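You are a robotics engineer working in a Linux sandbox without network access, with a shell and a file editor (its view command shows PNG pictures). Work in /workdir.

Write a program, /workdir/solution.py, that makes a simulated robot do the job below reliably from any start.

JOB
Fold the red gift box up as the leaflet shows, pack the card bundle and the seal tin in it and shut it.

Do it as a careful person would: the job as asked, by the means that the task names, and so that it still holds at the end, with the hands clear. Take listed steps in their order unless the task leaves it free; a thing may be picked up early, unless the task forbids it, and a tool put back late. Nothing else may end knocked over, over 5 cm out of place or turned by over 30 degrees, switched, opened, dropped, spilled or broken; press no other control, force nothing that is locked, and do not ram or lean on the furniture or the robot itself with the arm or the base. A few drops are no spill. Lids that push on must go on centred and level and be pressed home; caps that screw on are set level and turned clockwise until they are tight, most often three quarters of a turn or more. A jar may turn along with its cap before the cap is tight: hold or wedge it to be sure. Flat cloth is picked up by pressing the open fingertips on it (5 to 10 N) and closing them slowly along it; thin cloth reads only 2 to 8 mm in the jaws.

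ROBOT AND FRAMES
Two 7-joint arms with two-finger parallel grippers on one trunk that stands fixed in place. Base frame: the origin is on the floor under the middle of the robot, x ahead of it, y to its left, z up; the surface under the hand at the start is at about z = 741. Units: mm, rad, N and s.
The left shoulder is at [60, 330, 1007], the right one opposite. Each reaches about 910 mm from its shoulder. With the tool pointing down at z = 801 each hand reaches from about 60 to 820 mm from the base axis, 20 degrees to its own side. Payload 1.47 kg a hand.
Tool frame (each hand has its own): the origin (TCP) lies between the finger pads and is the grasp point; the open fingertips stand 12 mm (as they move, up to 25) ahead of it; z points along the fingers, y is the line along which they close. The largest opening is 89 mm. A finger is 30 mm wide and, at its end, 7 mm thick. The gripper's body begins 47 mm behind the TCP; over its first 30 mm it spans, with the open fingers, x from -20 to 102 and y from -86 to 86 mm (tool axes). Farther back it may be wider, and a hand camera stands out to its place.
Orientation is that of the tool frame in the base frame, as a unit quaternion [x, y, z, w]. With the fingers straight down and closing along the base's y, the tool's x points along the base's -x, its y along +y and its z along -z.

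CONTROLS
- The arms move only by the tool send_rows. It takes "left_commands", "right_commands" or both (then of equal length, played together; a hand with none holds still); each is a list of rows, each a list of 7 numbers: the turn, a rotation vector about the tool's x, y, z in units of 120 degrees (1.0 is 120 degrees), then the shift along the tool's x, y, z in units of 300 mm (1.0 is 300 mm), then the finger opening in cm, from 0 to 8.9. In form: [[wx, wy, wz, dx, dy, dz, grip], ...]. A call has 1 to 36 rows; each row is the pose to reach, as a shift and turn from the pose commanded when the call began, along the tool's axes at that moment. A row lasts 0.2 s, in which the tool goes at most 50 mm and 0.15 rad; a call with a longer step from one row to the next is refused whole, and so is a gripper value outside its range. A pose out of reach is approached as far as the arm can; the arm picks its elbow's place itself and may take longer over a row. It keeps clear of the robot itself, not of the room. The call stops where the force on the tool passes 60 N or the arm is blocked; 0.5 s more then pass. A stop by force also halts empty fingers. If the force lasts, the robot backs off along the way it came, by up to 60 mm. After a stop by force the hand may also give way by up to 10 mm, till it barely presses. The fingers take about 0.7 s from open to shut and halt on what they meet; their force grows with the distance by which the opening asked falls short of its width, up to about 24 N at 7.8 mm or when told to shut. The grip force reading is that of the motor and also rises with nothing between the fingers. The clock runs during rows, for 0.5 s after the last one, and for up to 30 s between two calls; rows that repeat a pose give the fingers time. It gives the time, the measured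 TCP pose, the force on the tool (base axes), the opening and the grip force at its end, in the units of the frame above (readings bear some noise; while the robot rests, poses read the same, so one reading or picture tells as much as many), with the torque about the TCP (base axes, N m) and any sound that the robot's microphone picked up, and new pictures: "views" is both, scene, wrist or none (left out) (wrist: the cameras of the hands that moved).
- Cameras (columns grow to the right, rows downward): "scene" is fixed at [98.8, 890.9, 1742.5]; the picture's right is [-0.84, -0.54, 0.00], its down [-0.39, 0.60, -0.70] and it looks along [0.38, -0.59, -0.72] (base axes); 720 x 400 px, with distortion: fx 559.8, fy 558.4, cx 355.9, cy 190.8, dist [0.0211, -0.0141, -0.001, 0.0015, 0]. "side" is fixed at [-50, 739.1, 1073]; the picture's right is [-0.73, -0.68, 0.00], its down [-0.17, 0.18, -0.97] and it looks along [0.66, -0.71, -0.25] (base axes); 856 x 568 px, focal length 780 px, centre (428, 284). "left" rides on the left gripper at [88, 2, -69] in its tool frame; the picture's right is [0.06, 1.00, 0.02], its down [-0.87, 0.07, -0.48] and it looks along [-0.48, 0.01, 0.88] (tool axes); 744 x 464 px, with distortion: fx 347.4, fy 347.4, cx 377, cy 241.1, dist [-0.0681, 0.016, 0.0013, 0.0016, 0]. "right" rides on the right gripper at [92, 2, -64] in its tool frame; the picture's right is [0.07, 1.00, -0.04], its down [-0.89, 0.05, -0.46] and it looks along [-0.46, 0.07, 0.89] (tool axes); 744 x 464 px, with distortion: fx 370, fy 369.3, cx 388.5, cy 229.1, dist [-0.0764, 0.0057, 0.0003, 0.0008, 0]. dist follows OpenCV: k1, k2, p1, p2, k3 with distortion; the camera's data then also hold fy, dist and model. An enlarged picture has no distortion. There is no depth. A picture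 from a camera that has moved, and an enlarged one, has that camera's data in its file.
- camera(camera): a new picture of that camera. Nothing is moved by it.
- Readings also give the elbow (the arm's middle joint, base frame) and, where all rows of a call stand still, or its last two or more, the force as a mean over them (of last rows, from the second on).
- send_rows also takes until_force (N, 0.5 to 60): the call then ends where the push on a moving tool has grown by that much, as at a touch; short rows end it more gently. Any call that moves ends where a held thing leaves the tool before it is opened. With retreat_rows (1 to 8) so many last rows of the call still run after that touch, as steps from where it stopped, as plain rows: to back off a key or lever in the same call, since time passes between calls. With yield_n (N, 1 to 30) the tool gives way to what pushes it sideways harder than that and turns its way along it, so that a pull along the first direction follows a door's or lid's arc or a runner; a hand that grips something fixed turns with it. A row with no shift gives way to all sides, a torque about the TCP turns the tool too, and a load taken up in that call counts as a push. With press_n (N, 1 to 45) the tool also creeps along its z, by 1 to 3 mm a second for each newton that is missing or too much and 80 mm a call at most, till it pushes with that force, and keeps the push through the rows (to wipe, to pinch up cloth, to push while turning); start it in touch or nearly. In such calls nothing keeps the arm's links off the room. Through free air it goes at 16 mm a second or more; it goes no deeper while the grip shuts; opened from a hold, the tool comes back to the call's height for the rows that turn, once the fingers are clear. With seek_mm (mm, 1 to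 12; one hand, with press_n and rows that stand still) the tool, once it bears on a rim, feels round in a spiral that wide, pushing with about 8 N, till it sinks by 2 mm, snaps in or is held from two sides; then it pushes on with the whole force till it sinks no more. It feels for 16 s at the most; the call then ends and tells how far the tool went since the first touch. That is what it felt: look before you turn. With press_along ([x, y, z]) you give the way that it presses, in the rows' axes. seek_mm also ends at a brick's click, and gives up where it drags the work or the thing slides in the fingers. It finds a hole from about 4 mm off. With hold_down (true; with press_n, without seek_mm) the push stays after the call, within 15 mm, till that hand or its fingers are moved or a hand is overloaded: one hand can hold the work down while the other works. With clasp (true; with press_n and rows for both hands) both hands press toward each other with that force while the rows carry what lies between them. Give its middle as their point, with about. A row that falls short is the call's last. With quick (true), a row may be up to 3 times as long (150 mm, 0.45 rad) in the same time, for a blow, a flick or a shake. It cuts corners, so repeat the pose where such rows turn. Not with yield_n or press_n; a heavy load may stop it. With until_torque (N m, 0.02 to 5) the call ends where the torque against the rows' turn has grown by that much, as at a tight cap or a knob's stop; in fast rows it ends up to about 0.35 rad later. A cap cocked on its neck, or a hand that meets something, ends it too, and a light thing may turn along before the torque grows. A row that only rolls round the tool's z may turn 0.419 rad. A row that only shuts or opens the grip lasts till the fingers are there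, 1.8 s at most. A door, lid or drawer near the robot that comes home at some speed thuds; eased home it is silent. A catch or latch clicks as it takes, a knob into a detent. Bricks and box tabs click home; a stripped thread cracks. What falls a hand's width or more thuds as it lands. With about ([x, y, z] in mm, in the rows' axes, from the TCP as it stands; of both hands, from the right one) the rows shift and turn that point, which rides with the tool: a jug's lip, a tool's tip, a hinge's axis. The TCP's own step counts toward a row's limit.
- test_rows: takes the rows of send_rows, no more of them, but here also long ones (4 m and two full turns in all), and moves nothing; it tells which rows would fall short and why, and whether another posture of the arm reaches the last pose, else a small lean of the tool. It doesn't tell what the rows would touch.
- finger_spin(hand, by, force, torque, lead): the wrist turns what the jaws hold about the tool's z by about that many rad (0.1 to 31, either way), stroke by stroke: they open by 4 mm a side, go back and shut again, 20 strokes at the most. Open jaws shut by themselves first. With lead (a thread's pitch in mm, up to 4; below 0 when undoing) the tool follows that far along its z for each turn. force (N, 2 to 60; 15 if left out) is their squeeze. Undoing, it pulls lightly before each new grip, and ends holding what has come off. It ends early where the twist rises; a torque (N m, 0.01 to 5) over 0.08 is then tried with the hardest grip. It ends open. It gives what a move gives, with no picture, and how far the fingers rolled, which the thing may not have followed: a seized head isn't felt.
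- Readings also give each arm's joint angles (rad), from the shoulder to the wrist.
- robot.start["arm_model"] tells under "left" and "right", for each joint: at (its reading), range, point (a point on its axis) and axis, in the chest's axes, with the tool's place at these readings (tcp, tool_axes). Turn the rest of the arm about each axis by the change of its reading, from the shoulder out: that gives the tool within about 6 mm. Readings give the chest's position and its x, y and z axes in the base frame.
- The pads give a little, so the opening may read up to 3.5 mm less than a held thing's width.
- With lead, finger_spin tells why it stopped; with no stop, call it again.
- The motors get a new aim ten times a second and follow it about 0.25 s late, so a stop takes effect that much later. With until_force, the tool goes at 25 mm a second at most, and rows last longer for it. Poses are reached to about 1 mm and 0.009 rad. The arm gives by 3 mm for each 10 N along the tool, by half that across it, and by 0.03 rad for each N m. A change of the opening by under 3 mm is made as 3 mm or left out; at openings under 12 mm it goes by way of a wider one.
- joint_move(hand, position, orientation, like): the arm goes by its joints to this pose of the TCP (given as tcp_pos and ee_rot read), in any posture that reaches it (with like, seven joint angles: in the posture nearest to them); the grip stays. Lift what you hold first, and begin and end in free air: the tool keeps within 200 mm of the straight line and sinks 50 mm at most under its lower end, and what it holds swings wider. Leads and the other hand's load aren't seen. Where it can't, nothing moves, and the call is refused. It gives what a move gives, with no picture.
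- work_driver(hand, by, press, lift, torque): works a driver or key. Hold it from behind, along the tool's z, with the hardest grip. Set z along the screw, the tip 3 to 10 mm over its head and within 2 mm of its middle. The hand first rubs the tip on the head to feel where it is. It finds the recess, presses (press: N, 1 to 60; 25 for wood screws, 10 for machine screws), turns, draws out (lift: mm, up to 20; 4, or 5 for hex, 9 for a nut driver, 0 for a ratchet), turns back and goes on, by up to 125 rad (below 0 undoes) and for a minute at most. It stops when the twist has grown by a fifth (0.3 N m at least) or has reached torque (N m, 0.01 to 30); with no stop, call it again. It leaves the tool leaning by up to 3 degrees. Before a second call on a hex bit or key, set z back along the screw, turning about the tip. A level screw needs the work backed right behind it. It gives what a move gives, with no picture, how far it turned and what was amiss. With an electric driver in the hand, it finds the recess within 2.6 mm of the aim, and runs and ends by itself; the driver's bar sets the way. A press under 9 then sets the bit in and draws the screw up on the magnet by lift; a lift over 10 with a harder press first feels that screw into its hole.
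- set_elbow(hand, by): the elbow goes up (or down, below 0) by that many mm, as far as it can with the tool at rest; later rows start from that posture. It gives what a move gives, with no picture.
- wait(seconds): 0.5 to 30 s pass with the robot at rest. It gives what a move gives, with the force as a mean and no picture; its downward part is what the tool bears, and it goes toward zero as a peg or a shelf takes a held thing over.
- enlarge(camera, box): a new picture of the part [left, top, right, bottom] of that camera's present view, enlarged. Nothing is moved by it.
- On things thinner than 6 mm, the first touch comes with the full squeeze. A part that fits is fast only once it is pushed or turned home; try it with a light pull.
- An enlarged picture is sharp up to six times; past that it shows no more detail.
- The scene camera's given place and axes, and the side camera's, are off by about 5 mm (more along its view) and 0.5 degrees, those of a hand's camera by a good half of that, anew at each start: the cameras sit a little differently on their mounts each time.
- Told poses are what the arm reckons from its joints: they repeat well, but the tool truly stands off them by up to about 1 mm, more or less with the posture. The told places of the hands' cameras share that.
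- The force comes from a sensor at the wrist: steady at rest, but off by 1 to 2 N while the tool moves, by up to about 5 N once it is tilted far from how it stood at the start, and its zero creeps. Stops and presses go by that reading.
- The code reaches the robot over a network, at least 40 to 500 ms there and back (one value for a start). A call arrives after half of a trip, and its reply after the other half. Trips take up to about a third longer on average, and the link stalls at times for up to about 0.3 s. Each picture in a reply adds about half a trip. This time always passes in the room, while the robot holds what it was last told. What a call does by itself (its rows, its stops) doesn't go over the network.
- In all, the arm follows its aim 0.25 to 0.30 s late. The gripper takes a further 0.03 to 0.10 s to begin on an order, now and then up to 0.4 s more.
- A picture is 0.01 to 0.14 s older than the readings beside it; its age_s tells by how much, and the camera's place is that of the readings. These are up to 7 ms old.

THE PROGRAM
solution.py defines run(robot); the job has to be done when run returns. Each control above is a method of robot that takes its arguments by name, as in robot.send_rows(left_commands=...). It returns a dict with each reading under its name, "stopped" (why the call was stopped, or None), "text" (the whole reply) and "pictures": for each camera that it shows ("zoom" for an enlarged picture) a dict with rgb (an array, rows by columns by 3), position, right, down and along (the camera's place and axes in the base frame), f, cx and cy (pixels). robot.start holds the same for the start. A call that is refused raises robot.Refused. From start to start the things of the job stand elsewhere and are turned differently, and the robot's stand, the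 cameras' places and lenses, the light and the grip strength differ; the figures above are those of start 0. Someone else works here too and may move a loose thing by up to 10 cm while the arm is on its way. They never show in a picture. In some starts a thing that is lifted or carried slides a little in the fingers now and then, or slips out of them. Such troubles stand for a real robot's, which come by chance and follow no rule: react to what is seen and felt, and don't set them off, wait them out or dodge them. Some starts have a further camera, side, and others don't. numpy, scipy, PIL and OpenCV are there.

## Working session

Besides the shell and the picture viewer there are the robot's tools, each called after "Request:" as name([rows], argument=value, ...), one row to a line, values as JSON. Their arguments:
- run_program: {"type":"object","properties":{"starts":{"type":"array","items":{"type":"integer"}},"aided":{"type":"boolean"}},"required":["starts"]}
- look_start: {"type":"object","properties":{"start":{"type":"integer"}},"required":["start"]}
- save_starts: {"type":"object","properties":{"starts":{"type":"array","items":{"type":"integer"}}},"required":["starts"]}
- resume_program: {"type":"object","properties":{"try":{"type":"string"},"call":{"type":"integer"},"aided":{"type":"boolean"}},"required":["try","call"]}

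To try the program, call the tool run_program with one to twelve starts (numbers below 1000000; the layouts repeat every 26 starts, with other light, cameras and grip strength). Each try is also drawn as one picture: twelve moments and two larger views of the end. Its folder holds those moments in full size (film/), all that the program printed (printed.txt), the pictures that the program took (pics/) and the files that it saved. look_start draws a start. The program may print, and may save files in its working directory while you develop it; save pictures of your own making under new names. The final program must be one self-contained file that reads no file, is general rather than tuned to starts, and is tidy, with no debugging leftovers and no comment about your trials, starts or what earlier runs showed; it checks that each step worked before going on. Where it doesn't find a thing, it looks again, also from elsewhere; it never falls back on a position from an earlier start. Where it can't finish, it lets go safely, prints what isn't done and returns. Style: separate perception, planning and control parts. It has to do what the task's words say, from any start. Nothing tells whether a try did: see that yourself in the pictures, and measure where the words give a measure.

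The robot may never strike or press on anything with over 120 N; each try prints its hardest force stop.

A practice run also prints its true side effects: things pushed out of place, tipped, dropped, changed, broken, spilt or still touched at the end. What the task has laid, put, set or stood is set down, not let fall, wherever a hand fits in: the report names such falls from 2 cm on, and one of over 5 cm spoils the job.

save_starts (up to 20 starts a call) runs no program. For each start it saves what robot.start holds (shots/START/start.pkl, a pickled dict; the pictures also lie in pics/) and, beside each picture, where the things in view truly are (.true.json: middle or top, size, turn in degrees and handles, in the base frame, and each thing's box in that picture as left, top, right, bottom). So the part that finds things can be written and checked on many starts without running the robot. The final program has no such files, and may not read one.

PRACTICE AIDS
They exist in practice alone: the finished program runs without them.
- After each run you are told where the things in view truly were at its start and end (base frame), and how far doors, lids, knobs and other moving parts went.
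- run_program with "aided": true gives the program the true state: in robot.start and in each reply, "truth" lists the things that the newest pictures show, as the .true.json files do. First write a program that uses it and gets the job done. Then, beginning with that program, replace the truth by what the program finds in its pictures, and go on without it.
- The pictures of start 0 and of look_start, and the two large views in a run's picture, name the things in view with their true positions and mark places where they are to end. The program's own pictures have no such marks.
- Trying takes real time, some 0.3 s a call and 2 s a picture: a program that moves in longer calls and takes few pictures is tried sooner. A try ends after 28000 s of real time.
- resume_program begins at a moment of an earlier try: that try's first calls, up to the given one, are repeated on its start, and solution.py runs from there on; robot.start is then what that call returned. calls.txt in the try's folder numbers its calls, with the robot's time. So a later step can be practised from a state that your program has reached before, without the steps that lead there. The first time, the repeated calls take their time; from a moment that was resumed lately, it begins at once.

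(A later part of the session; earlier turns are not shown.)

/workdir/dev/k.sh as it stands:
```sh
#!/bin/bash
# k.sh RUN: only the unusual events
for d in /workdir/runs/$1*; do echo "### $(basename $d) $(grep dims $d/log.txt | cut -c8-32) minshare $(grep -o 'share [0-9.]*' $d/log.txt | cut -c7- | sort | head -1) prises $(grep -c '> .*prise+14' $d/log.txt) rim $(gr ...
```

Request:
run_program(starts=[1059,1061,1060,1053,1051,1064,1065,1048,1058,1047])

```text
start 1059: the program ran to its end; ended at 769 s after 309 calls; force stops 0; side effects: none; picture: runs/095_start1059/film.png
truly, at the start (base frame, mm): red gift box middle [423.0, -67.0, 734.0], turned -89.0 degrees; card bundle middle [466.0, 162.0, 741.0], turned 50.0 degrees; red gift box inside top [425.0, -67.0, 736.0], turned -89.0 degrees; seal tin middle [386.0, -324.0, 741.0], turned -73.0 degrees; red gift box left back ear middle [515.0, 48.0, 734.0], turned to 0.0 degrees (shut 90.0, open 0.0); red gift box left lid wing middle [608.0, 39.0, 734.0], turned to 0.0 degrees (shut 90.0, open 0.0); red gift box left side middle [420.0, 46.0, 734.0], turned to -0.0 degrees (shut 90.0, open 0.0); red gift box back wall middle [518.0, -65.0, 734.0], turned to -0.0 degrees (shut 90.0, open 0.0); red gift box lid middle [607.0, -63.0, 734.0], turned to -0.0 degrees (shut 90.0, open 0.0); red gift box right back ear middle [520.0, -177.0, 734.0], turned to 0.0 degrees (shut 90.0, open 0.0); red gift box left front ear middle [324.0, 43.0, 734.0], turned to -0.0 degrees (shut 90.0, open 0.0); red gift box right side middle [425.0, -180.0, 734.0], turned to -0.0 degrees (shut 90.0, open 0.0); red gift box right lid wing middle [613.0, -164.0, 734.0], turned to 0.0 degrees (shut 90.0,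 open 0.0); red gift box lid flap middle [692.0, -61.0, 734.0], turned to 0.0 degrees (shut 90.0, open 0.0); red gift box front wall middle [328.0, -69.0, 734.0], turned to -0.0 degrees (shut 90.0, open 0.0); red gift box wall top middle [299.0, -70.0, 734.0], turned to -0.0 degrees (shut 90.0, open 0.0)
truly, at the end (base frame, mm): red gift box middle [433.0, -46.0, 734.0], turned -91.0 degrees; red gift box left back ear middle [499.0, 11.0, 759.0], turned to 90.4 degrees (shut 90.0, open 0.0); red gift box right back ear middle [498.0, -104.0, 759.0], turned to 90.4 degrees (shut 90.0, open 0.0); red gift box back wall middle [503.0, -47.0, 760.0], turned to 87.6 degrees (shut 90.0, open 0.0); red gift box lid middle [440.0, -46.0, 785.0], turned to 92.7 degrees (shut 90.0, open 0.0); red gift box left lid wing middle [438.0, 36.0, 766.0], turned to 90.6 degrees (shut 90.0, open 0.0); red gift box right lid wing middle [436.0, -128.0, 766.0], turned to 90.8 degrees (shut 90.0, open 0.0); red gift box left side middle [434.0, 40.0, 760.0], turned to 91.4 degrees (shut 90.0, open 0.0); red gift box right side middle [432.0, -132.0, 760.0], turned to 91.2 degrees (shut 90.0, open 0.0); leaflet middle [818.0, -208.0, 866.0], turned -92.0 degrees; red gift box wall top middle [367.0, -45.0, 785.0], turned to 94.4 degrees (shut 90.0, open 0.0); red gift box lid flap middle [375.0, -45.0, 764.0], turned to 87.0 degrees (shut 90.0, open 0.0); red gift box inner wall middle [371.0, -45.0, 760.0], turned to 84.8 degrees (shut 90.0, open 0.0); red gift box front wall middle [364.0, -45.0, 760.0], turned to 89.5 degrees (shut 90.0, open 0.0); stamp cleaner bottle middle [459.0, 421.0, 845.0], turned -2.0 degrees
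truly, parts that move: red gift box left back ear turns from 90 (shut) to 0 (open) degrees: 0 at the start, -27.9 to 161.1 on the way, 90.4 at the end; red gift box left lid wing turns from 90 (shut) to 0 (open) degrees: 0 at the start, 0 to 155.7 on the way, 90.6 at the end; red gift box left side turns from 90 (shut) to 0 (open) degrees: -0 at the start, -0 to 146.6 on the way, 91.4 at the end; red gift box back wall turns from 90 (shut) to 0 (open) degrees: -0 at the start, -0.9 to 90.6 on the way, 87.6 at the end; red gift box lid turns from 90 (shut) to 0 (open) degrees: -0 at the start, -26.5 to 92.7 on the way, 92.7 at the end; red gift box right back ear turns from 90 (shut) to 0 (open) degrees: 0 at the start, -27.5 to 161.9 on the way, 90.4 at the end; red gift box left front ear turns from 90 (shut) to 0 (open) degrees: -0 at the start, -27.9 to 161.7 on the way, 89.6 at the end; red gift box right side turns from 90 (shut) to 0 (open) degrees: -0 at the start, -0 to 146.1 on the way, 91.2 at the end
END True shutting the lid

start 1061: the program ran to its end; ended at 677 s after 296 calls; force stops 0; side effects: none; picture: runs/095_start1061/film.png
truly, at the start (base frame, mm): red gift box middle [368.0, -90.0, 743.0], turned -81.0 degrees; card bundle middle [373.0, 167.0, 750.0], turned 124.0 degrees; red gift box inside top [370.0, -90.0, 744.0], turned -81.0 degrees; seal tin middle [411.0, -312.0, 750.0], turned -117.0 degrees; red gift box left back ear middle [441.0, 23.0, 743.0], turned to 0.0 degrees (shut 90.0, open 0.0); red gift box left lid wing middle [530.0, 26.0, 743.0], turned to 0.0 degrees (shut 90.0, open 0.0); red gift box left side middle [352.0, 8.0, 743.0], turned to -0.0 degrees (shut 90.0, open 0.0); red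 gift box right back ear middle [473.0, -174.0, 743.0], turned to 0.0 degrees (shut 90.0, open 0.0); red gift box back wall middle [458.0, -75.0, 743.0], turned to -0.0 degrees (shut 90.0, open 0.0); red gift box lid middle [542.0, -62.0, 743.0], turned to 0.0 degrees (shut 90.0, open 0.0); red gift box right side middle [384.0, -188.0, 743.0], turned to -0.0 degrees (shut 90.0, open 0.0); red gift box right lid wing middle [559.0, -149.0, 743.0], turned to 0.0 degrees (shut 90.0, open 0.0); red gift box lid flap middle [621.0, -49.0, 743.0], turned to 0.0 degrees (shut 90.0, open 0.0); red gift box left front ear middle [262.0, -7.0, 743.0], turned to -0.0 degrees (shut 90.0, open 0.0); red gift box right front ear middle [294.0, -203.0, 743.0], turned to -0.0 degrees (shut 90.0, open 0.0); red gift box front wall middle [279.0, -105.0, 743.0], turned to -0.0 degrees (shut 90.0, open 0.0)
truly, at the end (base frame, mm): red gift box middle [430.0, -47.0, 743.0], turned -90.0 degrees; red gift box left back ear middle [495.0, 3.0, 766.0], turned to 89.4 degrees (shut 90.0, open 0.0); red gift box right back ear middle [494.0, -98.0, 766.0], turned to 89.4 degrees (shut 90.0, open 0.0); red gift box back wall middle [499.0, -47.0, 766.0], turned to 87.3 degrees (shut 90.0, open 0.0); red gift box lid middle [437.0, -47.0, 788.0], turned to 93.5 degrees (shut 90.0, open 0.0); red gift box left lid wing middle [435.0, 25.0, 771.0], turned to 89.3 degrees (shut 90.0, open 0.0); red gift box right lid wing middle [435.0, -119.0, 771.0], turned to 88.9 degrees (shut 90.0, open 0.0); red gift box left side middle [431.0, 29.0, 766.0], turned to 89.6 degrees (shut 90.0, open 0.0); red gift box right side middle [430.0, -123.0, 766.0], turned to 89.6 degrees (shut 90.0, open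 0.0); leaflet middle [837.0, -42.0, 874.0], turned -97.0 degrees; red gift box wall top middle [366.0, -47.0, 789.0], turned to 92.1 degrees (shut 90.0, open 0.0); red gift box lid flap middle [375.0, -47.0, 768.0], turned to 86.0 degrees (shut 90.0, open 0.0); red gift box inner wall middle [370.0, -47.0, 766.0], turned to 87.1 degrees (shut 90.0, open 0.0); red gift box front wall middle [363.0, -47.0, 766.0], turned to 89.4 degrees (shut 90.0, open 0.0); stamp cleaner bottle middle [846.0, -370.0, 853.0], turned -149.0 degrees
truly, parts that move: red gift box left back ear turns from 90 (shut) to 0 (open) degrees: 0 at the start, -27.8 to 160 on the way, 89.4 at the end; red gift box left lid wing turns from 90 (shut) to 0 (open) degrees: 0 at the start, 0 to 153.7 on the way, 89.3 at the end; red gift box left side turns from 90 (shut) to 0 (open) degrees: -0 at the start, -0 to 146 on the way, 89.6 at the end; red gift box right back ear turns from 90 (shut) to 0 (open) degrees: 0 at the start, -25.8 to 156.9 on the way, 89.4 at the end; red gift box back wall turns from 90 (shut) to 0 (open) degrees: -0 at the start, -0.8 to 92 on the way, 87.3 at the end; red gift box lid turns from 90 (shut) to 0 (open) degrees: 0 at the start, -26.6 to 93.5 on the way, 93.5 at the end; red gift box right side turns from 90 (shut) to 0 (open) degrees: -0 at the start, -0 to 145.2 on the way, 89.6 at the end; red gift box right lid wing turns from 90 (shut) to 0 (open) degrees: 0 at the start, 0 to 153 on the way, 88.9 at the end
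END True shutting the lid

start 1060: the program ran to its end; ended at 723 s after 298 calls; force stops 0; side effects: none; picture: runs/095_start1060/film.png
truly, at the start (base frame, mm): red gift box middle [401.0, -31.0, 750.0], turned -79.0 degrees; card bundle middle [414.0, 233.0, 757.0], turned -138.0 degrees; red gift box inside top [403.0, -30.0, 752.0], turned -79.0 degrees; seal tin middle [412.0, -213.0, 757.0], turned -75.0 degrees; red gift box right side middle [423.0, -143.0, 750.0], turned to -0.0 degrees (shut 90.0, open 0.0); red gift box right front ear middle [326.0, -162.0, 750.0], turned to -0.0 degrees (shut 90.0, open 0.0); red gift box left back ear middle [473.0, 100.0, 750.0], turned to 0.0 degrees (shut 90.0, open 0.0); red gift box right back ear middle [516.0, -125.0, 750.0], turned to 0.0 degrees (shut 90.0, open 0.0); red gift box left side middle [379.0, 82.0, 750.0], turned to -0.0 degrees (shut 90.0, open 0.0); red gift box left lid wing middle [567.0, 107.0, 750.0], turned to 0.0 degrees (shut 90.0, open 0.0); red gift box front wall middle [307.0, -49.0, 750.0], turned to -0.0 degrees (shut 90.0, open 0.0); red gift box wall top middle [279.0, -54.0, 750.0], turned to -0.0 degrees (shut 90.0, open 0.0); red gift box left front ear middle [282.0, 63.0, 750.0], turned to -0.0 degrees (shut 90.0, open 0.0); red gift box inner wall middle [252.0, -60.0, 750.0], turned to 0.0 degrees (shut 90.0, open 0.0); red gift box back wall middle [495.0, -13.0, 750.0], turned to -0.0 degrees (shut 90.0, open 0.0); red gift box right lid wing middle [607.0, -97.0, 750.0], turned to 0.0 degrees (shut 90.0, open 0.0)
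truly, at the end (base frame, mm): red gift box middle [431.0, 1.0, 750.0], turned -90.0 degrees; red gift box right back ear middle [498.0, -61.0, 775.0], turned to 89.5 degrees (shut 90.0, open 0.0); red gift box left back ear middle [499.0, 62.0, 775.0], turned to 89.4 degrees (shut 90.0, open 0.0); red gift box back wall middle [503.0, 1.0, 776.0], turned to 87.5 degrees (shut 90.0, open 0.0); red gift box lid middle [438.0, 1.0, 799.0], turned to 93.3 degrees (shut 90.0, open 0.0); red gift box left lid wing middle [436.0, 86.0, 781.0], turned to 90.0 degrees (shut 90.0, open 0.0); red gift box right lid wing middle [435.0, -84.0, 781.0], turned to 90.6 degrees (shut 90.0, open 0.0); red gift box left side middle [431.0, 90.0, 776.0], turned to 89.8 degrees (shut 90.0, open 0.0); red gift box right side middle [431.0, -88.0, 776.0], turned to 90.0 degrees (shut 90.0, open 0.0); red gift box wall top middle [364.0, 1.0, 800.0], turned to 94.7 degrees (shut 90.0, open 0.0); red gift box left front ear middle [364.0, 59.0, 775.0], turned to 89.6 degrees (shut 90.0, open 0.0); leaflet middle [852.0, 14.0, 881.0], turned -88.0 degrees; red gift box lid flap middle [372.0, 1.0, 778.0], turned to 86.4 degrees (shut 90.0, open 0.0); red gift box inner wall middle [368.0, 1.0, 775.0], turned to 84.5 degrees (shut 90.0, open 0.0); red gift box front wall middle [360.0, 1.0, 776.0], turned to 89.5 degrees (shut 90.0, open 0.0); stamp cleaner bottle middle [775.0, 423.0, 861.0], turned 109.0 degrees
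truly, parts that move: red gift box right side turns from 90 (shut) to 0 (open) degrees: -0 at the start, -0 to 145.9 on the way, 90 at the end; red gift box right front ear turns from 90 (shut) to 0 (open) degrees: -0 at the start, -27.5 to 159.4 on the way, 89.6 at the end; red gift box left back ear turns from 90 (shut) to 0 (open) degrees: 0 at the start, -28.2 to 157.4 on the way, 89.4 at the end; red gift box right back ear turns from 90 (shut) to 0 (open) degrees: 0 at the start, -27.4 to 161.4 on the way, 89.5 at the end; red gift box left side turns from 90 (shut) to 0 (open) degrees: -0 at the start, -0 to 146.8 on the way, 89.8 at the end; red gift box left lid wing turns from 90 (shut) to 0 (open) degrees: 0 at the start, 0 to 155 on the way, 90 at the end; red gift box front wall turns from 90 (shut) to 0 (open) degrees: -0 at the start, -0 to 90.6 on the way, 89.5 at the end; red gift box wall top turns from 90 (shut) to 0 (open) degrees: -0 at the start, -0 to 98.3 on the way, 94.7 at the end
END True shutting the lid

start 1053: the program ran to its end; ended at 683 s after 319 calls; force stops 0; side effects: none; picture: runs/095_start1053/film.png
truly, at the start (base frame, mm): red gift box middle [406.0, 21.0, 736.0], turned -102.0 degrees; card bundle middle [368.0, 206.0, 743.0], turned -15.0 degrees; red gift box inside top [408.0, 21.0, 738.0], turned -102.0 degrees; seal tin middle [400.0, -282.0, 743.0], turned -112.0 degrees; red gift box left side middle [428.0, 130.0, 736.0], turned to -0.0 degrees (shut 90.0, open 0.0); red gift box right back ear middle [475.0, -106.0, 736.0], turned to 0.0 degrees (shut 90.0, open 0.0); red gift box left front ear middle [335.0, 149.0, 736.0], turned to -0.0 degrees (shut 90.0, open 0.0);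 red gift box right side middle [384.0, -87.0, 736.0], turned to -0.0 degrees (shut 90.0, open 0.0); red gift box left back ear middle [520.0, 111.0, 736.0], turned to 0.0 degrees (shut 90.0, open 0.0); red gift box right lid wing middle [568.0, -114.0, 736.0], turned to 0.0 degrees (shut 90.0, open 0.0); red gift box front wall middle [313.0, 40.0, 736.0], turned to -0.0 degrees (shut 90.0, open 0.0); red gift box right front ear middle [290.0, -68.0, 736.0], turned to -0.0 degrees (shut 90.0, open 0.0); red gift box back wall middle [498.0, 2.0, 736.0], turned to -0.0 degrees (shut 90.0, open 0.0); red gift box wall top middle [285.0, 46.0, 736.0], turned to -0.0 degrees (shut 90.0, open 0.0); red gift box left lid wing middle [608.0, 82.0, 736.0], turned to 0.0 degrees (shut 90.0, open 0.0); red gift box inner wall middle [257.0, 52.0, 736.0], turned to -0.0 degrees (shut 90.0, open 0.0)
truly, at the end (base frame, mm): red gift box middle [433.0, -8.0, 736.0], turned -90.0 degrees; card bundle middle [439.0, 31.0, 746.0], turned 0.0 degrees; red gift box inside top [435.0, -8.0, 738.0], turned -90.0 degrees; seal tin middle [436.0, -22.0, 746.0], turned -163.0 degrees; red gift box left back ear middle [498.0, 48.0, 761.0], turned to 89.5 degrees (shut 90.0, open 0.0); red gift box right back ear middle [498.0, -64.0, 762.0], turned to 89.5 degrees (shut 90.0, open 0.0); red gift box back wall middle [503.0, -8.0, 762.0], turned to 87.6 degrees (shut 90.0, open 0.0); red gift box lid middle [440.0, -8.0, 787.0], turned to 92.6 degrees (shut 90.0, open 0.0); red gift box left lid wing middle [437.0, 73.0, 768.0], turned to 90.6 degrees (shut 90.0, open 0.0); red gift box right lid wing middle [437.0, -88.0, 768.0], turned to 90.2 degrees (shut 90.0, open 0.0); red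 gift box left side middle [433.0, 77.0, 762.0], turned to 91.4 degrees (shut 90.0, open 0.0); red gift box right side middle [433.0, -92.0, 762.0], turned to 90.3 degrees (shut 90.0, open 0.0); red gift box wall top middle [368.0, -8.0, 787.0], turned to 94.0 degrees (shut 90.0, open 0.0); red gift box lid flap middle [376.0, -8.0, 766.0], turned to 87.1 degrees (shut 90.0, open 0.0); leaflet middle [851.0, -153.0, 867.0], turned -82.0 degrees; red gift box inner wall middle [372.0, -8.0, 762.0], turned to 85.2 degrees (shut 90.0, open 0.0)
truly, parts that move: red gift box left side turns from 90 (shut) to 0 (open) degrees: -0 at the start, -0 to 146.5 on the way, 91.4 at the end; red gift box right back ear turns from 90 (shut) to 0 (open) degrees: 0 at the start, -27.9 to 160.6 on the way, 89.5 at the end; red gift box left front ear turns from 90 (shut) to 0 (open) degrees: -0 at the start, -27.9 to 161 on the way, 89.6 at the end; red gift box right side turns from 90 (shut) to 0 (open) degrees: -0 at the start, -0 to 146.6 on the way, 90.3 at the end; red gift box left back ear turns from 90 (shut) to 0 (open) degrees: 0 at the start, -27.9 to 160.8 on the way, 89.5 at the end; red gift box right lid wing turns from 90 (shut) to 0 (open) degrees: 0 at the start, 0 to 155.8 on the way, 90.2 at the end; red gift box front wall turns from 90 (shut) to 0 (open) degrees: -0 at the start, -0 to 90.6 on the way, 89.5 at the end; red gift box right front ear turns from 90 (shut) to 0 (open) degrees: -0 at the start, -27.9 to 157.6 on the way, 89.6 at the end
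Packing the seal tin: the seal tin slipped from the fingers
Packing the seal tin: the fingers do not get round the seal tin
END True shutting the lid

start 1051: the program ran to its end; ended at 654 s after 296 calls; force stops 0; side effects: none; picture: runs/095_start1051/film.png
truly, at the start (base frame, mm): red gift box middle [431.0, -42.0, 735.0], turned -79.0 degrees; card bundle middle [421.0, 241.0, 741.0], turned -126.0 degrees; red gift box inside top [433.0, -42.0, 736.0], turned -79.0 degrees; seal tin middle [400.0, -225.0, 741.0], turned -58.0 degrees; red gift box right side middle [451.0, -143.0, 735.0], turned to 0.0 degrees (shut 90.0, open 0.0); red gift box right front ear middle [361.0, -161.0, 735.0], turned to -0.0 degrees (shut 90.0, open 0.0); stamp cleaner bottle middle [416.0, 426.0, 845.0], turned -29.0 degrees; red gift box right back ear middle [537.0, -126.0, 735.0], turned to 0.0 degrees (shut 90.0, open 0.0); red gift box left side middle [411.0, 59.0, 735.0], turned to 0.0 degrees (shut 90.0, open 0.0); red gift box left back ear middle [497.0, 76.0, 735.0], turned to 0.0 degrees (shut 90.0, open 0.0); red gift box left front ear middle [321.0, 41.0, 735.0], turned to -0.0 degrees (shut 90.0, open 0.0); red gift box left lid wing middle [583.0, 83.0, 735.0], turned to 0.0 degrees (shut 90.0, open 0.0); red gift box front wall middle [345.0, -59.0, 735.0], turned to -0.0 degrees (shut 90.0, open 0.0); red gift box wall top middle [320.0, -64.0, 735.0], turned to -0.0 degrees (shut 90.0, open 0.0); red gift box right lid wing middle [619.0, -99.0, 735.0], turned to 0.0 degrees (shut 90.0, open 0.0); red gift box inner wall middle [296.0, -69.0, 735.0], turned to 0.0 degrees (shut 90.0, open 0.0)
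truly, at the end (base frame, mm): red gift box middle [434.0, -1.0, 735.0], turned -90.0 degrees; red gift box inside top [436.0, -1.0, 736.0], turned -90.0 degrees; red gift box right back ear middle [497.0, -57.0, 756.0], turned to 89.3 degrees (shut 90.0, open 0.0); red gift box left back ear middle [497.0, 56.0, 756.0], turned to 89.3 degrees (shut 90.0, open 0.0); red gift box back wall middle [501.0, -1.0, 757.0], turned to 87.1 degrees (shut 90.0, open 0.0); red gift box lid middle [441.0, -1.0, 777.0], turned to 93.7 degrees (shut 90.0, open 0.0); red gift box right lid wing middle [438.0, -78.0, 761.0], turned to 88.1 degrees (shut 90.0, open 0.0); red gift box left lid wing middle [439.0, 77.0, 761.0], turned to 88.5 degrees (shut 90.0, open 0.0); red gift box right side middle [434.0, -82.0, 757.0], turned to 89.7 degrees (shut 90.0, open 0.0); red gift box left side middle [434.0, 81.0, 757.0], turned to 89.7 degrees (shut 90.0, open 0.0); leaflet middle [844.0, -32.0, 866.0], turned -83.0 degrees; red gift box wall top middle [371.0, 0.0, 778.0], turned to 94.3 degrees (shut 90.0, open 0.0); red gift box left front ear middle [371.0, 52.0, 757.0], turned to 89.6 degrees (shut 90.0, open 0.0); red gift box lid flap middle [379.0, 0.0, 759.0], turned to 85.7 degrees (shut 90.0, open 0.0); red gift box inner wall middle [375.0, 0.0, 756.0], turned to 84.7 degrees (shut 90.0, open 0.0); red gift box front wall middle [367.0, 0.0, 757.0], turned to 89.4 degrees (shut 90.0, open 0.0)
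truly, parts that move: red gift box right side turns from 90 (shut) to 0 (open) degrees: 0 at the start, 0 to 144.3 on the way, 89.7 at the end; red gift box right front ear turns from 90 (shut) to 0 (open) degrees: -0 at the start, -23.6 to 155.4 on the way, 89.6 at the end; red gift box right back ear turns from 90 (shut) to 0 (open) degrees: 0 at the start, -23.6 to 157.7 on the way, 89.3 at the end; red gift box left side turns from 90 (shut) to 0 (open) degrees: 0 at the start, 0 to 144.4 on the way, 89.7 at the end; red gift box left back ear turns from 90 (shut) to 0 (open) degrees: 0 at the start, -23.7 to 157 on the way, 89.3 at the end; red gift box left front ear turns from 90 (shut) to 0 (open) degrees: -0 at the start, -23.7 to 153.9 on the way, 89.6 at the end; red gift box left lid wing turns from 90 (shut) to 0 (open) degrees: 0 at the start, 0 to 153.8 on the way, 88.5 at the end; red gift box front wall turns from 90 (shut) to 0 (open) degrees: -0 at the start, -0 to 92.4 on the way, 89.4 at the end
END True shutting the lid

start 1064: the program ran to its end; ended at 696 s after 314 calls; force stops 0; side effects: none; picture: runs/095_start1064/film.png
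truly, at the start (base frame, mm): red gift box middle [417.0, -127.0, 738.0], turned -124.0 degrees; card bundle middle [448.0, 107.0, 746.0], turned 144.0 degrees; red gift box inside top [418.0, -128.0, 740.0], turned -124.0 degrees; seal tin middle [431.0, -349.0, 746.0], turned -69.0 degrees; red gift box left front ear middle [397.0, 6.0, 738.0], turned to -0.0 degrees (shut 90.0, open 0.0); red gift box left side middle [473.0, -44.0, 738.0], turned to -0.0 degrees (shut 90.0, open 0.0); red gift box front wall middle [343.0, -78.0, 738.0], turned to -0.0 degrees (shut 90.0, open 0.0); red gift box right lid wing middle [513.0, -299.0, 738.0], turned to 0.0 degrees (shut 90.0, open 0.0); red gift box wall top middle [321.0, -63.0, 738.0], turned to -0.0 degrees (shut 90.0, open 0.0); red gift box left back ear middle [546.0, -93.0, 738.0], turned to 0.0 degrees (shut 90.0, open 0.0); red gift box right back ear middle [435.0, -260.0, 738.0], turned to 0.0 degrees (shut 90.0, open 0.0); red gift box inner wall middle [299.0, -49.0, 738.0], turned to 0.0 degrees (shut 90.0, open 0.0); red gift box right side middle [361.0, -211.0, 738.0], turned to -0.0 degrees (shut 90.0, open 0.0); red gift box back wall middle [491.0, -177.0, 738.0], turned to -0.0 degrees (shut 90.0, open 0.0); red gift box lid middle [560.0, -223.0, 738.0], turned to -0.0 degrees (shut 90.0, open 0.0); red gift box left lid wing middle [612.0, -150.0, 738.0], turned to 0.0 degrees (shut 90.0, open 0.0)
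truly, at the end (base frame, mm): red gift box middle [433.0, -48.0, 738.0], turned -90.0 degrees; red gift box right back ear middle [496.0, -100.0, 761.0], turned to 89.4 degrees (shut 90.0, open 0.0); red gift box left back ear middle [496.0, 4.0, 761.0], turned to 89.4 degrees (shut 90.0, open 0.0); red gift box back wall middle [500.0, -48.0, 762.0], turned to 87.2 degrees (shut 90.0, open 0.0); red gift box lid middle [440.0, -48.0, 784.0], turned to 93.3 degrees (shut 90.0, open 0.0); red gift box left lid wing middle [438.0, 26.0, 767.0], turned to 87.6 degrees (shut 90.0, open 0.0); red gift box right lid wing middle [438.0, -121.0, 767.0], turned to 88.3 degrees (shut 90.0, open 0.0); red gift box left side middle [433.0, 30.0, 762.0], turned to 89.6 degrees (shut 90.0, open 0.0); red gift box right side middle [433.0, -125.0, 762.0], turned to 89.6 degrees (shut 90.0, open 0.0); red gift box wall top middle [370.0, -48.0, 784.0], turned to 93.3 degrees (shut 90.0, open 0.0); red gift box lid flap middle [379.0, -48.0, 765.0], turned to 86.2 degrees (shut 90.0, open 0.0); red gift box left front ear middle [371.0, 2.0, 762.0], turned to 89.6 degrees (shut 90.0, open 0.0); red gift box inner wall middle [374.0, -48.0, 761.0], turned to 85.8 degrees (shut 90.0, open 0.0); leaflet middle [865.0, -155.0, 870.0], turned -85.0 degrees; red gift box front wall middle [367.0, -48.0, 762.0], turned to 89.4 degrees (shut 90.0, open 0.0)
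truly, parts that move: red gift box left front ear turns from 90 (shut) to 0 (open) degrees: -0 at the start, -23.7 to 153.2 on the way, 89.6 at the end; red gift box left side turns from 90 (shut) to 0 (open) degrees: -0 at the start, -0 to 144.5 on the way, 89.6 at the end; red gift box front wall turns from 90 (shut) to 0 (open) degrees: -0 at the start, -0 to 92.4 on the way, 89.4 at the end; red gift box right lid wing turns from 90 (shut) to 0 (open) degrees: 0 at the start, 0 to 152.9 on the way, 88.3 at the end; red gift box wall top turns from 90 (shut) to 0 (open) degrees: -0 at the start, -0 to 94.1 on the way, 93.3 at the end; red gift box left back ear turns from 90 (shut) to 0 (open) degrees: 0 at the start, -23.7 to 156.7 on the way, 89.4 at the end; red gift box right back ear turns from 90 (shut) to 0 (open) degrees: 0 at the start, -25.7 to 158.7 on the way, 89.4 at the end; red gift box inner wall turns from 90 (shut) to 0 (open) degrees: 0 at the start, 0 to 109.4 on the way, 85.8 at the end
END True shutting the lid

start 1065: the program ran to its end; ended at 783 s after 316 calls; force stops 0; side effects: none; picture: runs/095_start1065/film.png
truly, at the start (base frame, mm): red gift box middle [407.0, -152.0, 743.0], turned -69.0 degrees; card bundle middle [462.0, 180.0, 750.0], turned -101.0 degrees; red gift box inside top [408.0, -151.0, 745.0], turned -69.0 degrees; seal tin middle [428.0, -342.0, 750.0], turned -102.0 degrees; red gift box left back ear middle [445.0, -14.0, 743.0], turned to 0.0 degrees (shut 90.0, open 0.0); red gift box left lid wing middle [528.0, 6.0, 743.0], turned to 0.0 degrees (shut 90.0, open 0.0); red gift box left side middle [365.0, -46.0, 743.0], turned to -0.0 degrees (shut 90.0, open 0.0);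 red gift box back wall middle [487.0, -120.0, 743.0], turned to -0.0 degrees (shut 90.0, open 0.0); red gift box lid middle [563.0, -91.0, 743.0], turned to -0.0 degrees (shut 90.0, open 0.0); red gift box lid flap middle [634.0, -63.0, 743.0], turned to 0.0 degrees (shut 90.0, open 0.0); red gift box left front ear middle [281.0, -79.0, 743.0], turned to -0.0 degrees (shut 90.0, open 0.0); red gift box right front ear middle [364.0, -291.0, 743.0], turned to -0.0 degrees (shut 90.0, open 0.0); red gift box right side middle [448.0, -258.0, 743.0], turned to -0.0 degrees (shut 90.0, open 0.0); red gift box right back ear middle [528.0, -227.0, 743.0], turned to 0.0 degrees (shut 90.0, open 0.0); red gift box front wall middle [326.0, -184.0, 743.0], turned to -0.0 degrees (shut 90.0, open 0.0); red gift box wall top middle [300.0, -194.0, 743.0], turned to -0.0 degrees (shut 90.0, open 0.0)
truly, at the end (base frame, mm): red gift box middle [435.0, -44.0, 743.0], turned -90.0 degrees; red gift box right back ear middle [493.0, -106.0, 768.0], turned to 89.4 degrees (shut 90.0, open 0.0); red gift box left back ear middle [493.0, 18.0, 768.0], turned to 89.4 degrees (shut 90.0, open 0.0); red gift box back wall middle [498.0, -44.0, 768.0], turned to 87.4 degrees (shut 90.0, open 0.0); red gift box lid middle [442.0, -44.0, 792.0], turned to 92.4 degrees (shut 90.0, open 0.0); red gift box right lid wing middle [439.0, -128.0, 774.0], turned to 90.7 degrees (shut 90.0, open 0.0); red gift box left lid wing middle [439.0, 41.0, 774.0], turned to 90.6 degrees (shut 90.0, open 0.0); red gift box right side middle [435.0, -133.0, 768.0], turned to 89.6 degrees (shut 90.0, open 0.0); red gift box left side middle [435.0, 46.0, 768.0], turned to 89.6 degrees (shut 90.0, open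 0.0); red gift box wall top middle [376.0, -44.0, 792.0], turned to 91.4 degrees (shut 90.0, open 0.0); red gift box lid flap middle [384.0, -44.0, 772.0], turned to 87.2 degrees (shut 90.0, open 0.0); red gift box left front ear middle [376.0, 14.0, 768.0], turned to 89.6 degrees (shut 90.0, open 0.0); red gift box inner wall middle [380.0, -44.0, 768.0], turned to 87.7 degrees (shut 90.0, open 0.0); red gift box front wall middle [373.0, -44.0, 768.0], turned to 89.4 degrees (shut 90.0, open 0.0); leaflet middle [871.0, -168.0, 874.0], turned -99.0 degrees; stamp cleaner bottle middle [717.0, -515.0, 854.0], turned 129.0 degrees
truly, parts that move: red gift box left back ear turns from 90 (shut) to 0 (open) degrees: 0 at the start, -28.1 to 161 on the way, 89.4 at the end; red gift box left lid wing turns from 90 (shut) to 0 (open) degrees: 0 at the start, 0 to 155.9 on the way, 90.6 at the end; red gift box left side turns from 90 (shut) to 0 (open) degrees: -0 at the start, -0 to 146.8 on the way, 89.6 at the end; red gift box back wall turns from 90 (shut) to 0 (open) degrees: -0 at the start, -0.8 to 90.7 on the way, 87.4 at the end; red gift box lid turns from 90 (shut) to 0 (open) degrees: -0 at the start, -1.5 to 92.4 on the way, 92.4 at the end; red gift box lid flap turns from 90 (shut) to 0 (open) degrees: 0 at the start, 0 to 114.4 on the way, 87.2 at the end; red gift box left front ear turns from 90 (shut) to 0 (open) degrees: -0 at the start, -28.3 to 155.2 on the way, 89.6 at the end; red gift box right front ear turns from 90 (shut) to 0 (open) degrees: -0 at the start, -27.9 to 154.4 on the way, 89.6 at the end
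END True shutting the lid

start 1048: the program ran to its end; ended at 762 s after 295 calls; force stops 0; side effects: none; picture: runs/095_start1048/film.png
truly, at the start (base frame, mm): red gift box middle [483.0, 6.0, 734.0], turned -88.0 degrees; card bundle middle [513.0, 234.0, 741.0], turned -112.0 degrees; red gift box inside top [485.0, 6.0, 735.0], turned -88.0 degrees; seal tin middle [455.0, -260.0, 741.0], turned -99.0 degrees; red gift box right back ear middle [571.0, -93.0, 734.0], turned to 0.0 degrees (shut 90.0, open 0.0); red gift box right lid wing middle [653.0, -79.0, 734.0], turned to 0.0 degrees (shut 90.0, open 0.0); red gift box right side middle [487.0, -95.0, 734.0], turned to -0.0 degrees (shut 90.0, open 0.0); red gift box left front ear middle [393.0, 105.0, 734.0], turned to -0.0 degrees (shut 90.0, open 0.0); red gift box left side middle [480.0, 108.0, 734.0], turned to -0.0 degrees (shut 90.0, open 0.0); red gift box left back ear middle [564.0, 110.0, 734.0], turned to 0.0 degrees (shut 90.0, open 0.0); red gift box right front ear middle [399.0, -98.0, 734.0], turned to -0.0 degrees (shut 90.0, open 0.0); red gift box back wall middle [568.0, 9.0, 734.0], turned to -0.0 degrees (shut 90.0, open 0.0); red gift box lid middle [648.0, 11.0, 734.0], turned to -0.0 degrees (shut 90.0, open 0.0); red gift box front wall middle [399.0, 3.0, 734.0], turned to -0.0 degrees (shut 90.0, open 0.0); red gift box wall top middle [373.0, 3.0, 734.0], turned to -0.0 degrees (shut 90.0, open 0.0); red gift box inner wall middle [347.0, 2.0, 734.0], turned to 0.0 degrees (shut 90.0, open 0.0)
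truly, at the end (base frame, mm): red gift box middle [434.0, 0.0, 734.0], turned -90.0 degrees; red gift box inside top [435.0, 0.0, 735.0], turned -90.0 degrees; red gift box left back ear middle [493.0, 54.0, 756.0], turned to 89.4 degrees (shut 90.0, open 0.0); red gift box right back ear middle [493.0, -54.0, 756.0], turned to 89.4 degrees (shut 90.0, open 0.0); red gift box back wall middle [497.0, 0.0, 756.0], turned to 87.2 degrees (shut 90.0, open 0.0); red gift box lid middle [441.0, 0.0, 777.0], turned to 93.9 degrees (shut 90.0, open 0.0); red gift box left lid wing middle [438.0, 75.0, 761.0], turned to 89.8 degrees (shut 90.0, open 0.0); red gift box right lid wing middle [439.0, -74.0, 761.0], turned to 90.3 degrees (shut 90.0, open 0.0); red gift box left side middle [433.0, 79.0, 756.0], turned to 89.5 degrees (shut 90.0, open 0.0); red gift box right side middle [434.0, -79.0, 756.0], turned to 89.5 degrees (shut 90.0, open 0.0); red gift box wall top middle [374.0, 0.0, 779.0], turned to 91.1 degrees (shut 90.0, open 0.0); leaflet middle [853.0, 44.0, 865.0], turned -82.0 degrees; red gift box left front ear middle [374.0, 51.0, 756.0], turned to 89.6 degrees (shut 90.0, open 0.0); red gift box lid flap middle [383.0, 0.0, 758.0], turned to 85.6 degrees (shut 90.0, open 0.0); red gift box inner wall middle [378.0, 0.0, 756.0], turned to 88.0 degrees (shut 90.0, open 0.0); red gift box front wall middle [371.0, 0.0, 756.0], turned to 89.3 degrees (shut 90.0, open 0.0)
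truly, parts that move: red gift box right back ear turns from 90 (shut) to 0 (open) degrees: 0 at the start, -24.3 to 158.9 on the way, 89.4 at the end; red gift box right lid wing turns from 90 (shut) to 0 (open) degrees: 0 at the start, 0 to 154.9 on the way, 90.3 at the end; red gift box right side turns from 90 (shut) to 0 (open) degrees: -0 at the start, -0 to 144.7 on the way, 89.5 at the end; red gift box left front ear turns from 90 (shut) to 0 (open) degrees: -0 at the start, -24.5 to 153.5 on the way, 89.6 at the end; red gift box left side turns from 90 (shut) to 0 (open) degrees: -0 at the start, -0 to 144.8 on the way, 89.5 at the end; red gift box left back ear turns from 90 (shut) to 0 (open) degrees: 0 at the start, -24.5 to 155.3 on the way, 89.4 at the end; red gift box right front ear turns from 90 (shut) to 0 (open) degrees: -0 at the start, -24.3 to 157.5 on the way, 89.6 at the end; red gift box back wall turns from 90 (shut) to 0 (open) degrees: -0 at the start, -0.3 to 90.8 on the way, 87.2 at the end
END True shutting the lid

start 1058: the program ran to its end; ended at 696 s after 316 calls; force stops 0; side effects: none; picture: runs/095_start1058/film.png
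truly, at the start (base frame, mm): red gift box middle [434.0, 69.0, 740.0], turned -69.0 degrees; card bundle middle [426.0, 335.0, 747.0], turned -71.0 degrees; red gift box inside top [436.0, 69.0, 741.0], turned -69.0 degrees; seal tin middle [501.0, -125.0, 747.0], turned -105.0 degrees; red gift box right side middle [475.0, -36.0, 740.0], turned to 0.0 degrees (shut 90.0, open 0.0); red gift box right front ear middle [383.0, -72.0, 740.0], turned to -0.0 degrees (shut 90.0, open 0.0); red gift box right back ear middle [562.0, -2.0, 740.0], turned to 0.0 degrees (shut 90.0, open 0.0); red gift box front wall middle [346.0, 34.0, 740.0], turned to -0.0 degrees (shut 90.0, open 0.0); red gift box wall top middle [321.0, 24.0, 740.0], turned to -0.0 degrees (shut 90.0, open 0.0); red gift box back wall middle [522.0, 103.0, 740.0], turned to -0.0 degrees (shut 90.0, open 0.0); red gift box inner wall middle [296.0, 15.0, 740.0], turned to -0.0 degrees (shut 90.0, open 0.0); red gift box right lid wing middle [645.0, 41.0, 740.0], turned to 0.0 degrees (shut 90.0, open 0.0); red gift box left side middle [393.0, 174.0, 740.0], turned to 0.0 degrees (shut 90.0, open 0.0); red gift box lid middle [606.0, 135.0, 740.0], turned to -0.0 degrees (shut 90.0, open 0.0); red gift box left front ear middle [301.0, 138.0, 740.0], turned to -0.0 degrees (shut 90.0, open 0.0); red gift box left back ear middle [481.0, 207.0, 740.0], turned to 0.0 degrees (shut 90.0, open 0.0)
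truly, at the end (base frame, mm): red gift box middle [433.0, 44.0, 740.0], turned -90.0 degrees; red gift box right back ear middle [501.0, -18.0, 764.0], turned to 89.4 degrees (shut 90.0, open 0.0); red gift box left back ear middle [501.0, 106.0, 764.0], turned to 89.4 degrees (shut 90.0, open 0.0); red gift box back wall middle [505.0, 44.0, 763.0], turned to 87.4 degrees (shut 90.0, open 0.0); red gift box lid middle [440.0, 44.0, 786.0], turned to 93.2 degrees (shut 90.0, open 0.0); red gift box right lid wing middle [437.0, -40.0, 769.0], turned to 89.1 degrees (shut 90.0, open 0.0); red gift box left lid wing middle [438.0, 129.0, 769.0], turned to 89.5 degrees (shut 90.0, open 0.0); red gift box right side middle [433.0, -45.0, 763.0], turned to 89.4 degrees (shut 90.0, open 0.0); red gift box left side middle [434.0, 133.0, 763.0], turned to 89.4 degrees (shut 90.0, open 0.0); red gift box wall top middle [366.0, 45.0, 787.0], turned to 90.1 degrees (shut 90.0, open 0.0); red gift box lid flap middle [374.0, 45.0, 766.0], turned to 86.4 degrees (shut 90.0, open 0.0); red gift box left front ear middle [366.0, 102.0, 764.0], turned to 89.6 degrees (shut 90.0, open 0.0); red gift box inner wall middle [369.0, 45.0, 764.0], turned to 89.1 degrees (shut 90.0, open 0.0); red gift box front wall middle [362.0, 45.0, 764.0], turned to 89.4 degrees (shut 90.0, open 0.0); leaflet middle [929.0, 92.0, 871.0], turned -87.0 degrees; stamp cleaner bottle middle [771.0, -329.0, 850.0], turned -178.0 degrees
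truly, parts that move: red gift box right side turns from 90 (shut) to 0 (open) degrees: 0 at the start, 0 to 145.9 on the way, 89.4 at the end; red gift box right front ear turns from 90 (shut) to 0 (open) degrees: -0 at the start, -27.6 to 155 on the way, 89.6 at the end; red gift box right back ear turns from 90 (shut) to 0 (open) degrees: 0 at the start, -27.5 to 155.9 on the way, 89.4 at the end; red gift box front wall turns from 90 (shut) to 0 (open) degrees: -0 at the start, -0 to 92.2 on the way, 89.4 at the end; red gift box wall top turns from 90 (shut) to 0 (open) degrees: -0 at the start, -0 to 91.3 on the way, 90.1 at the end; red gift box back wall turns from 90 (shut) to 0 (open) degrees: -0 at the start, -0.8 to 91.8 on the way, 87.4 at the end; red gift box inner wall turns from 90 (shut) to 0 (open) degrees: -0 at the start, -0.2 to 120.3 on the way, 89.1 at the end; red gift box right lid wing turns from 90 (shut) to 0 (open) degrees: 0 at the start, 0 to 153.3 on the way, 89.1 at the end
END True shutting the lid

start 1047: the program ran to its end; ended at 715 s after 298 calls; force stops 0; side effects: none; picture: runs/095_start1047/film.png
truly, at the start (base frame, mm): red gift box middle [516.0, -67.0, 747.0], turned -110.0 degrees; card bundle middle [530.0, 267.0, 755.0], turned -38.0 degrees; red gift box inside top [518.0, -68.0, 749.0], turned -110.0 degrees; seal tin middle [475.0, -246.0, 755.0], turned -116.0 degrees; red gift box left front ear middle [467.0, 67.0, 747.0], turned to -0.0 degrees (shut 90.0, open 0.0); red gift box left side middle [553.0, 35.0, 747.0], turned to -0.0 degrees (shut 90.0, open 0.0); red gift box inner wall middle [378.0, -16.0, 747.0], turned to -0.0 degrees (shut 90.0, open 0.0); red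 gift box wall top middle [404.0, -26.0, 747.0], turned to -0.0 degrees (shut 90.0, open 0.0); red gift box right side middle [478.0, -169.0, 747.0], turned to -0.0 degrees (shut 90.0, open 0.0); red gift box front wall middle [431.0, -36.0, 747.0], turned to -0.0 degrees (shut 90.0, open 0.0); red gift box right front ear middle [392.0, -137.0, 747.0], turned to -0.0 degrees (shut 90.0, open 0.0); red gift box right back ear middle [563.0, -200.0, 747.0], turned to 0.0 degrees (shut 90.0, open 0.0); red gift box left back ear middle [638.0, 4.0, 747.0], turned to 0.0 degrees (shut 90.0, open 0.0); stamp cleaner bottle middle [711.0, 351.0, 858.0], turned -76.0 degrees; red gift box right lid wing middle [650.0, -220.0, 747.0], turned to 0.0 degrees (shut 90.0, open 0.0); red gift box back wall middle [601.0, -98.0, 747.0], turned to -0.0 degrees (shut 90.0, open 0.0)
truly, at the end (base frame, mm): red gift box middle [431.0, 1.0, 747.0], turned -90.0 degrees; red gift box right back ear middle [493.0, -55.0, 773.0], turned to 89.4 degrees (shut 90.0, open 0.0); red gift box left back ear middle [494.0, 56.0, 773.0], turned to 89.4 degrees (shut 90.0, open 0.0); red gift box back wall middle [497.0, 0.0, 773.0], turned to 87.5 degrees (shut 90.0, open 0.0); red gift box lid middle [438.0, 1.0, 797.0], turned to 92.7 degrees (shut 90.0, open 0.0); red gift box right lid wing middle [435.0, -78.0, 779.0], turned to 89.8 degrees (shut 90.0, open 0.0); red gift box left lid wing middle [436.0, 80.0, 779.0], turned to 88.7 degrees (shut 90.0, open 0.0); red gift box right side middle [430.0, -83.0, 773.0], turned to 89.7 degrees (shut 90.0, open 0.0); red gift box left side middle [432.0, 85.0, 773.0], turned to 89.7 degrees (shut 90.0, open 0.0); red gift box wall top middle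 [369.0, 1.0, 797.0], turned to 94.4 degrees (shut 90.0, open 0.0); red gift box lid flap middle [377.0, 1.0, 777.0], turned to 86.9 degrees (shut 90.0, open 0.0); red gift box left front ear middle [369.0, 55.0, 773.0], turned to 89.6 degrees (shut 90.0, open 0.0); red gift box inner wall middle [373.0, 1.0, 772.0], turned to 84.8 degrees (shut 90.0, open 0.0); red gift box front wall middle [366.0, 1.0, 773.0], turned to 89.5 degrees (shut 90.0, open 0.0); stamp cleaner bottle middle [711.0, 351.0, 858.0], turned -76.0 degrees; leaflet middle [912.0, -162.0, 879.0], turned -98.0 degrees
truly, parts that move: red gift box left front ear turns from 90 (shut) to 0 (open) degrees: -0 at the start, -24.1 to 152.4 on the way, 89.6 at the end; red gift box left side turns from 90 (shut) to 0 (open) degrees: -0 at the start, -0 to 144.8 on the way, 89.7 at the end; red gift box inner wall turns from 90 (shut) to 0 (open) degrees: -0 at the start, -0 to 109.2 on the way, 84.8 at the end; red gift box wall top turns from 90 (shut) to 0 (open) degrees: -0 at the start, -0 to 97.7 on the way, 94.4 at the end; red gift box right side turns from 90 (shut) to 0 (open) degrees: -0 at the start, -0 to 145.2 on the way, 89.7 at the end; red gift box front wall turns from 90 (shut) to 0 (open) degrees: -0 at the start, -0 to 90.7 on the way, 89.5 at the end; red gift box right front ear turns from 90 (shut) to 0 (open) degrees: -0 at the start, -25.2 to 158 on the way, 89.6 at the end; red gift box right back ear turns from 90 (shut) to 0 (open) degrees: 0 at the start, -25.1 to 160.3 on the way, 89.4 at the end
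END True shutting the lid
```

```bash
cd /workdir; bash dev/k.sh 095; echo; sed -n '/^== 17/,$p' runs/095_start1053/log.txt | cut -c1-190; ls runs/095_start1053 | grep jpg
```

```text
### 095_start1047 [166.9 130.9  50.2 746.4] minshare 0.79 prises 0 rim 0
:   ! 18 left : row 9 (row 9: the arm is stretched; short by 37.0 mm and 0.052 rad)
:   ! 19 left : row 1 (row 1: the arm is stretched; short by 36.0 mm and 0.052 rad)
[2 bring 506 0] [12 bring 387 0] 18: END True shutting the lid t 711.5 real 901
### 095_start1048 [157.1 124.3  44.6 731.8] minshare 0.81 prises 0 rim 0
[12 bring 378 0] 18: END True shutting the lid t 757.8 real 938
### 095_start1051 [163.  132.2  43.8 733.1] minshare 0.81 prises 0 rim 0
[2 bring 430 0] [12 bring 368 0] 18: END True shutting the lid t 651.6 real 860
### 095_start1053 [168.9 135.7  51.3 735. ] minshare 0.82 prises 0 rim 0
[2 bring 414 -7] [12 bring 348 -7] 17:  PRINT Packing the seal tin: the seal tin slipped from the fingers
17:  RETRY packing the seal tin
17:  PRINT Packing the seal tin: the fingers do not get round the seal tin
18: END True shutting the lid t 681.5 real 891
### 095_start1058 [176.9 140.8  47.5 738.3] minshare 0.80 prises 0 rim 0
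[2 bring 430 45] [12 bring 348 45] 18: END True shutting the lid t 694.2 real 890
### 095_start1059 [172.9 137.2  51.2 732.7] minshare 0.82 prises 0 rim 0
[2 bring 424 -45] [12 bring 346 -45] 18: END True shutting the lid t 765.8 real 968
### 095_start1060 [178.  140.1  50.4 748.5] minshare 0.82 prises 0 rim 0
[2 bring 408 0] [12 bring 343 0] 18: END True shutting the lid t 719.6 real 918
### 095_start1061 [152.5 134.6  46.6 740.5] minshare 0.82 prises 0 rim 0
[2 bring 372 -45] [12 bring 359 -45] 18: END True shutting the lid t 674.5 real 886
### 095_start1064 [154.6 131.5  45.6 737.2] minshare 0.84 prises 0 rim 0
:   ! 19 left : row 11 (row 11: the arm is stretched; short by 29.0 mm and 0.052 rad)
:   ! 20 left : row 1 (row 1: the arm is stretched; short by 28.0 mm and 0.052 rad)
1:   ! 36 left : row 11 (row 11: the arm is stretched; short by 30.0 mm and 0.087 rad)
1:   ! 37 left : row 1 (row 1: the arm is stretched; short by 29.0 mm and 0.07 rad)
[2 bring 409 -45] [12 bring 366 -45] 18: END True shutting the lid t 694.2 real 903
### 095_start1065 [178.7 123.1  49.5 741.1] minshare 0.78 prises 0 rim 0
[2 bring 413 -45] [12 bring 370 -45] 18: END True shutting the lid t 779.4 real 962

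== 17 packing the seal tin call 259 t 559.7 real 746
  . 260 mend_postures+5 l[  4.3 178.8 254.8] F[ 0.2 -0.1  0.3] w0
  . 262 mend_postures+7 l[-30.9  73.2 225.8] F[-0.4  0.5  0.2] w0
  . 263 locate+4 l[ 65.1 190.9 234.8] F[ 0.  -0.3 -0.2] w0
  . 264 seek+8 r[ -10.  -274.5  251.7] F[ 0.3 -0.2  0.2] w89
  i seal tin (array([ 399.6, -282. ,  752. ]), -8, 47.0, 1.09) None
  . 266 pick+5 r[ -35.3 -273.2  106.7] F[0.1 0.3 0.5] w89
  i seal tin (array([ 399.6, -281.5,  752. ]), -6, 48.5, 1.09) None
  . 268 pick+10 r[ -35.1 -272.9   34.6] F[-0.3 -0.2  0. ] w75
  > 269 pick+11 r[ -35.3 -273.1    9.7] F[ 0.  -0.3 -0.2] w75
  > 270 pick+13 r[ -35.3 -273.2    4.3] F[ 0.1 -0.2 -0.2] w49
  ~ 271 stopped in row 25 (right hand): the held thing left the tool
  . 272 pack+9 r[  4.3 -33.9  65.9] F[ 0.2 -0.5 -0.3] w33
  # 275 box[435.4  -8.7  -0.1]
 PRINT Packing the seal tin: the seal tin slipped from the fingers
  . 276 survey+4 l[-30.7  74.1 225. ] F[0.  0.2 0.2] w0 r[-30.2 -74.7 224.8] F[0.2 0.7 0. ] w0
 S 278 share 0.99 box[435.5  -8.7  -0.1]
 RETRY packing the seal tin
  # 279 box[435.5  -8.7  -0.1]
  . 280 locate+4 l[ 64.7 190.  234.3] F[-0.1  0.  -0.2] w0
  . 281 seek+8 r[ -10.6 -273.9  251.9] F[-0.4 -0.1  0.1] w89
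  i seal tin None None
  . 283 seek+8 r[  10.3 -221.5  252. ] F[ 0.  -0.1 -0.3] w89
  i seal tin None None
  . 285 seek+8 r[ 170.4 -221.1  251.5] F[ 0.1 -0.1  0.1] w89
  i seal tin None None
  . 287 seek+8 r[  9.6 -31.5 252. ] F[-0.2 -0.2  0.7] w89
  i seal tin (array([435. , -21.5, 752. ]), 8, 54.5, 0.93) None
  . 289 pick+5 r[ -0.9 -12.4 106.7] F[ 0.4  0.3 -0.4] w89
  i seal tin (array([434.5, -21.5, 752. ]), 3, 54.0, 0.87) None
  . 291 pick+10 r[ -0.8 -13.2  36.5] F[-0.4 -0.4 -0.2] w83
  ! 292 stopped in row 6 (right hand): the force on the tool changed by as much as was asked; the commanded pose now lies on the row's line, as far along as t
  > 292 pick+11 r[ -0.3 -11.7  18.9] F[ 0.1 -0.9  2.1] w83
  # 293 box[435.5  -8.7  -0.1]
 PRINT Packing the seal tin: the fingers do not get round the seal tin
  . 294 survey+4 l[-30.7  74.  224.6] F[0.2 0.  0.1] w0 r[-30.  -73.6 224.6] F[0.3 0.  0.2] w0
 S 296 share 0.98 box[435.4  -8.7  -0.1]
== 18 shutting the lid call 296 t 611.9 real 800
  . 297 shut+8 r[  65.4 -189.4  234.6] F[-0.2  0.1 -0.3] w0 l[120.3 119.7 225.5] F[ 0.1  0.1 -0.1] w0
  . 299 shut+10 r[-116.1    0.5   32.2] F[ 0.6  0.4 -0.3] w76
  . 301 bring_lid_over+10 r[-71.4  -0.5  63.5] F[ 0.4  0.1 -0.1] w76 l[257.9  -0.6  81.1] F[-0.2  0.  -0.2] w0
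  > 302 bring_lid_over+11 r[-72.    0.5  51.4] F[ 0.4 -0.2 12.5] w77
  > 303 push+1 l[  3.9  -0.5 122. ] F[1.8 0.1 0.6] w0
  ~ 304 stopped in row 5 (right hand): the held thing left the tool
  > 305 bring_lid_over+13 r[-82.9   0.2  32.5] F[-1.8  0.2  0.3] w76
  > 306 push+1 l[22.   0.3 77.7] F[0.2 0.1 3.7] w80
  > 307 tuck_in+8 l[22.6  0.4 76.8] F[ 2.7 -1.   5.5] w80
  > 308 tuck_in+9 r[-61.9   0.1  75. ] F[-4.2 -0.3  1.5] w76
  > 309 tuck_in+12 l[19.4  0.8 68.3] F[2.8 0.4 5.7] w80 r[-68.    0.1  58.1] F[-3.6  0.1  0.8] w76
  > 310 tuck_in+13 r[-85.8   0.1  32.9] F[-4.3 -0.9  3.2] w76
  > 311 tuck_in+15 l[16.4  0.4 52.7] F[1.  0.7 5.2] w80
  > 313 tuck_in+17 l[15.4 -0.3 93.9] F[0.2 0.1 0.1] w80
  . 315 shut+17 r[  65.5 -190.5  235. ] F[-1.2 -0.5  0.5] w0 l[119.9 120.3 225.6] F[ 0.2 -0.2  0.4] w0
  . 316 survey+4 l[149.9  73.3 224.7] F[ 0.3  0.1 -0.3] w0 r[150.4 -74.8 224.5] F[0.2 0.1 0. ] w0
 S 318 share 0.97 box[435.   -7.6  -0.1] bw(90) l(89) lf(90)
  # 319 box[435.   -7.6  -0.1]
END True shutting the lid t 681.5 real 891
v275_failure.jpg
v279_retry.jpg
v293_failure.jpg
v319_end.jpg
```

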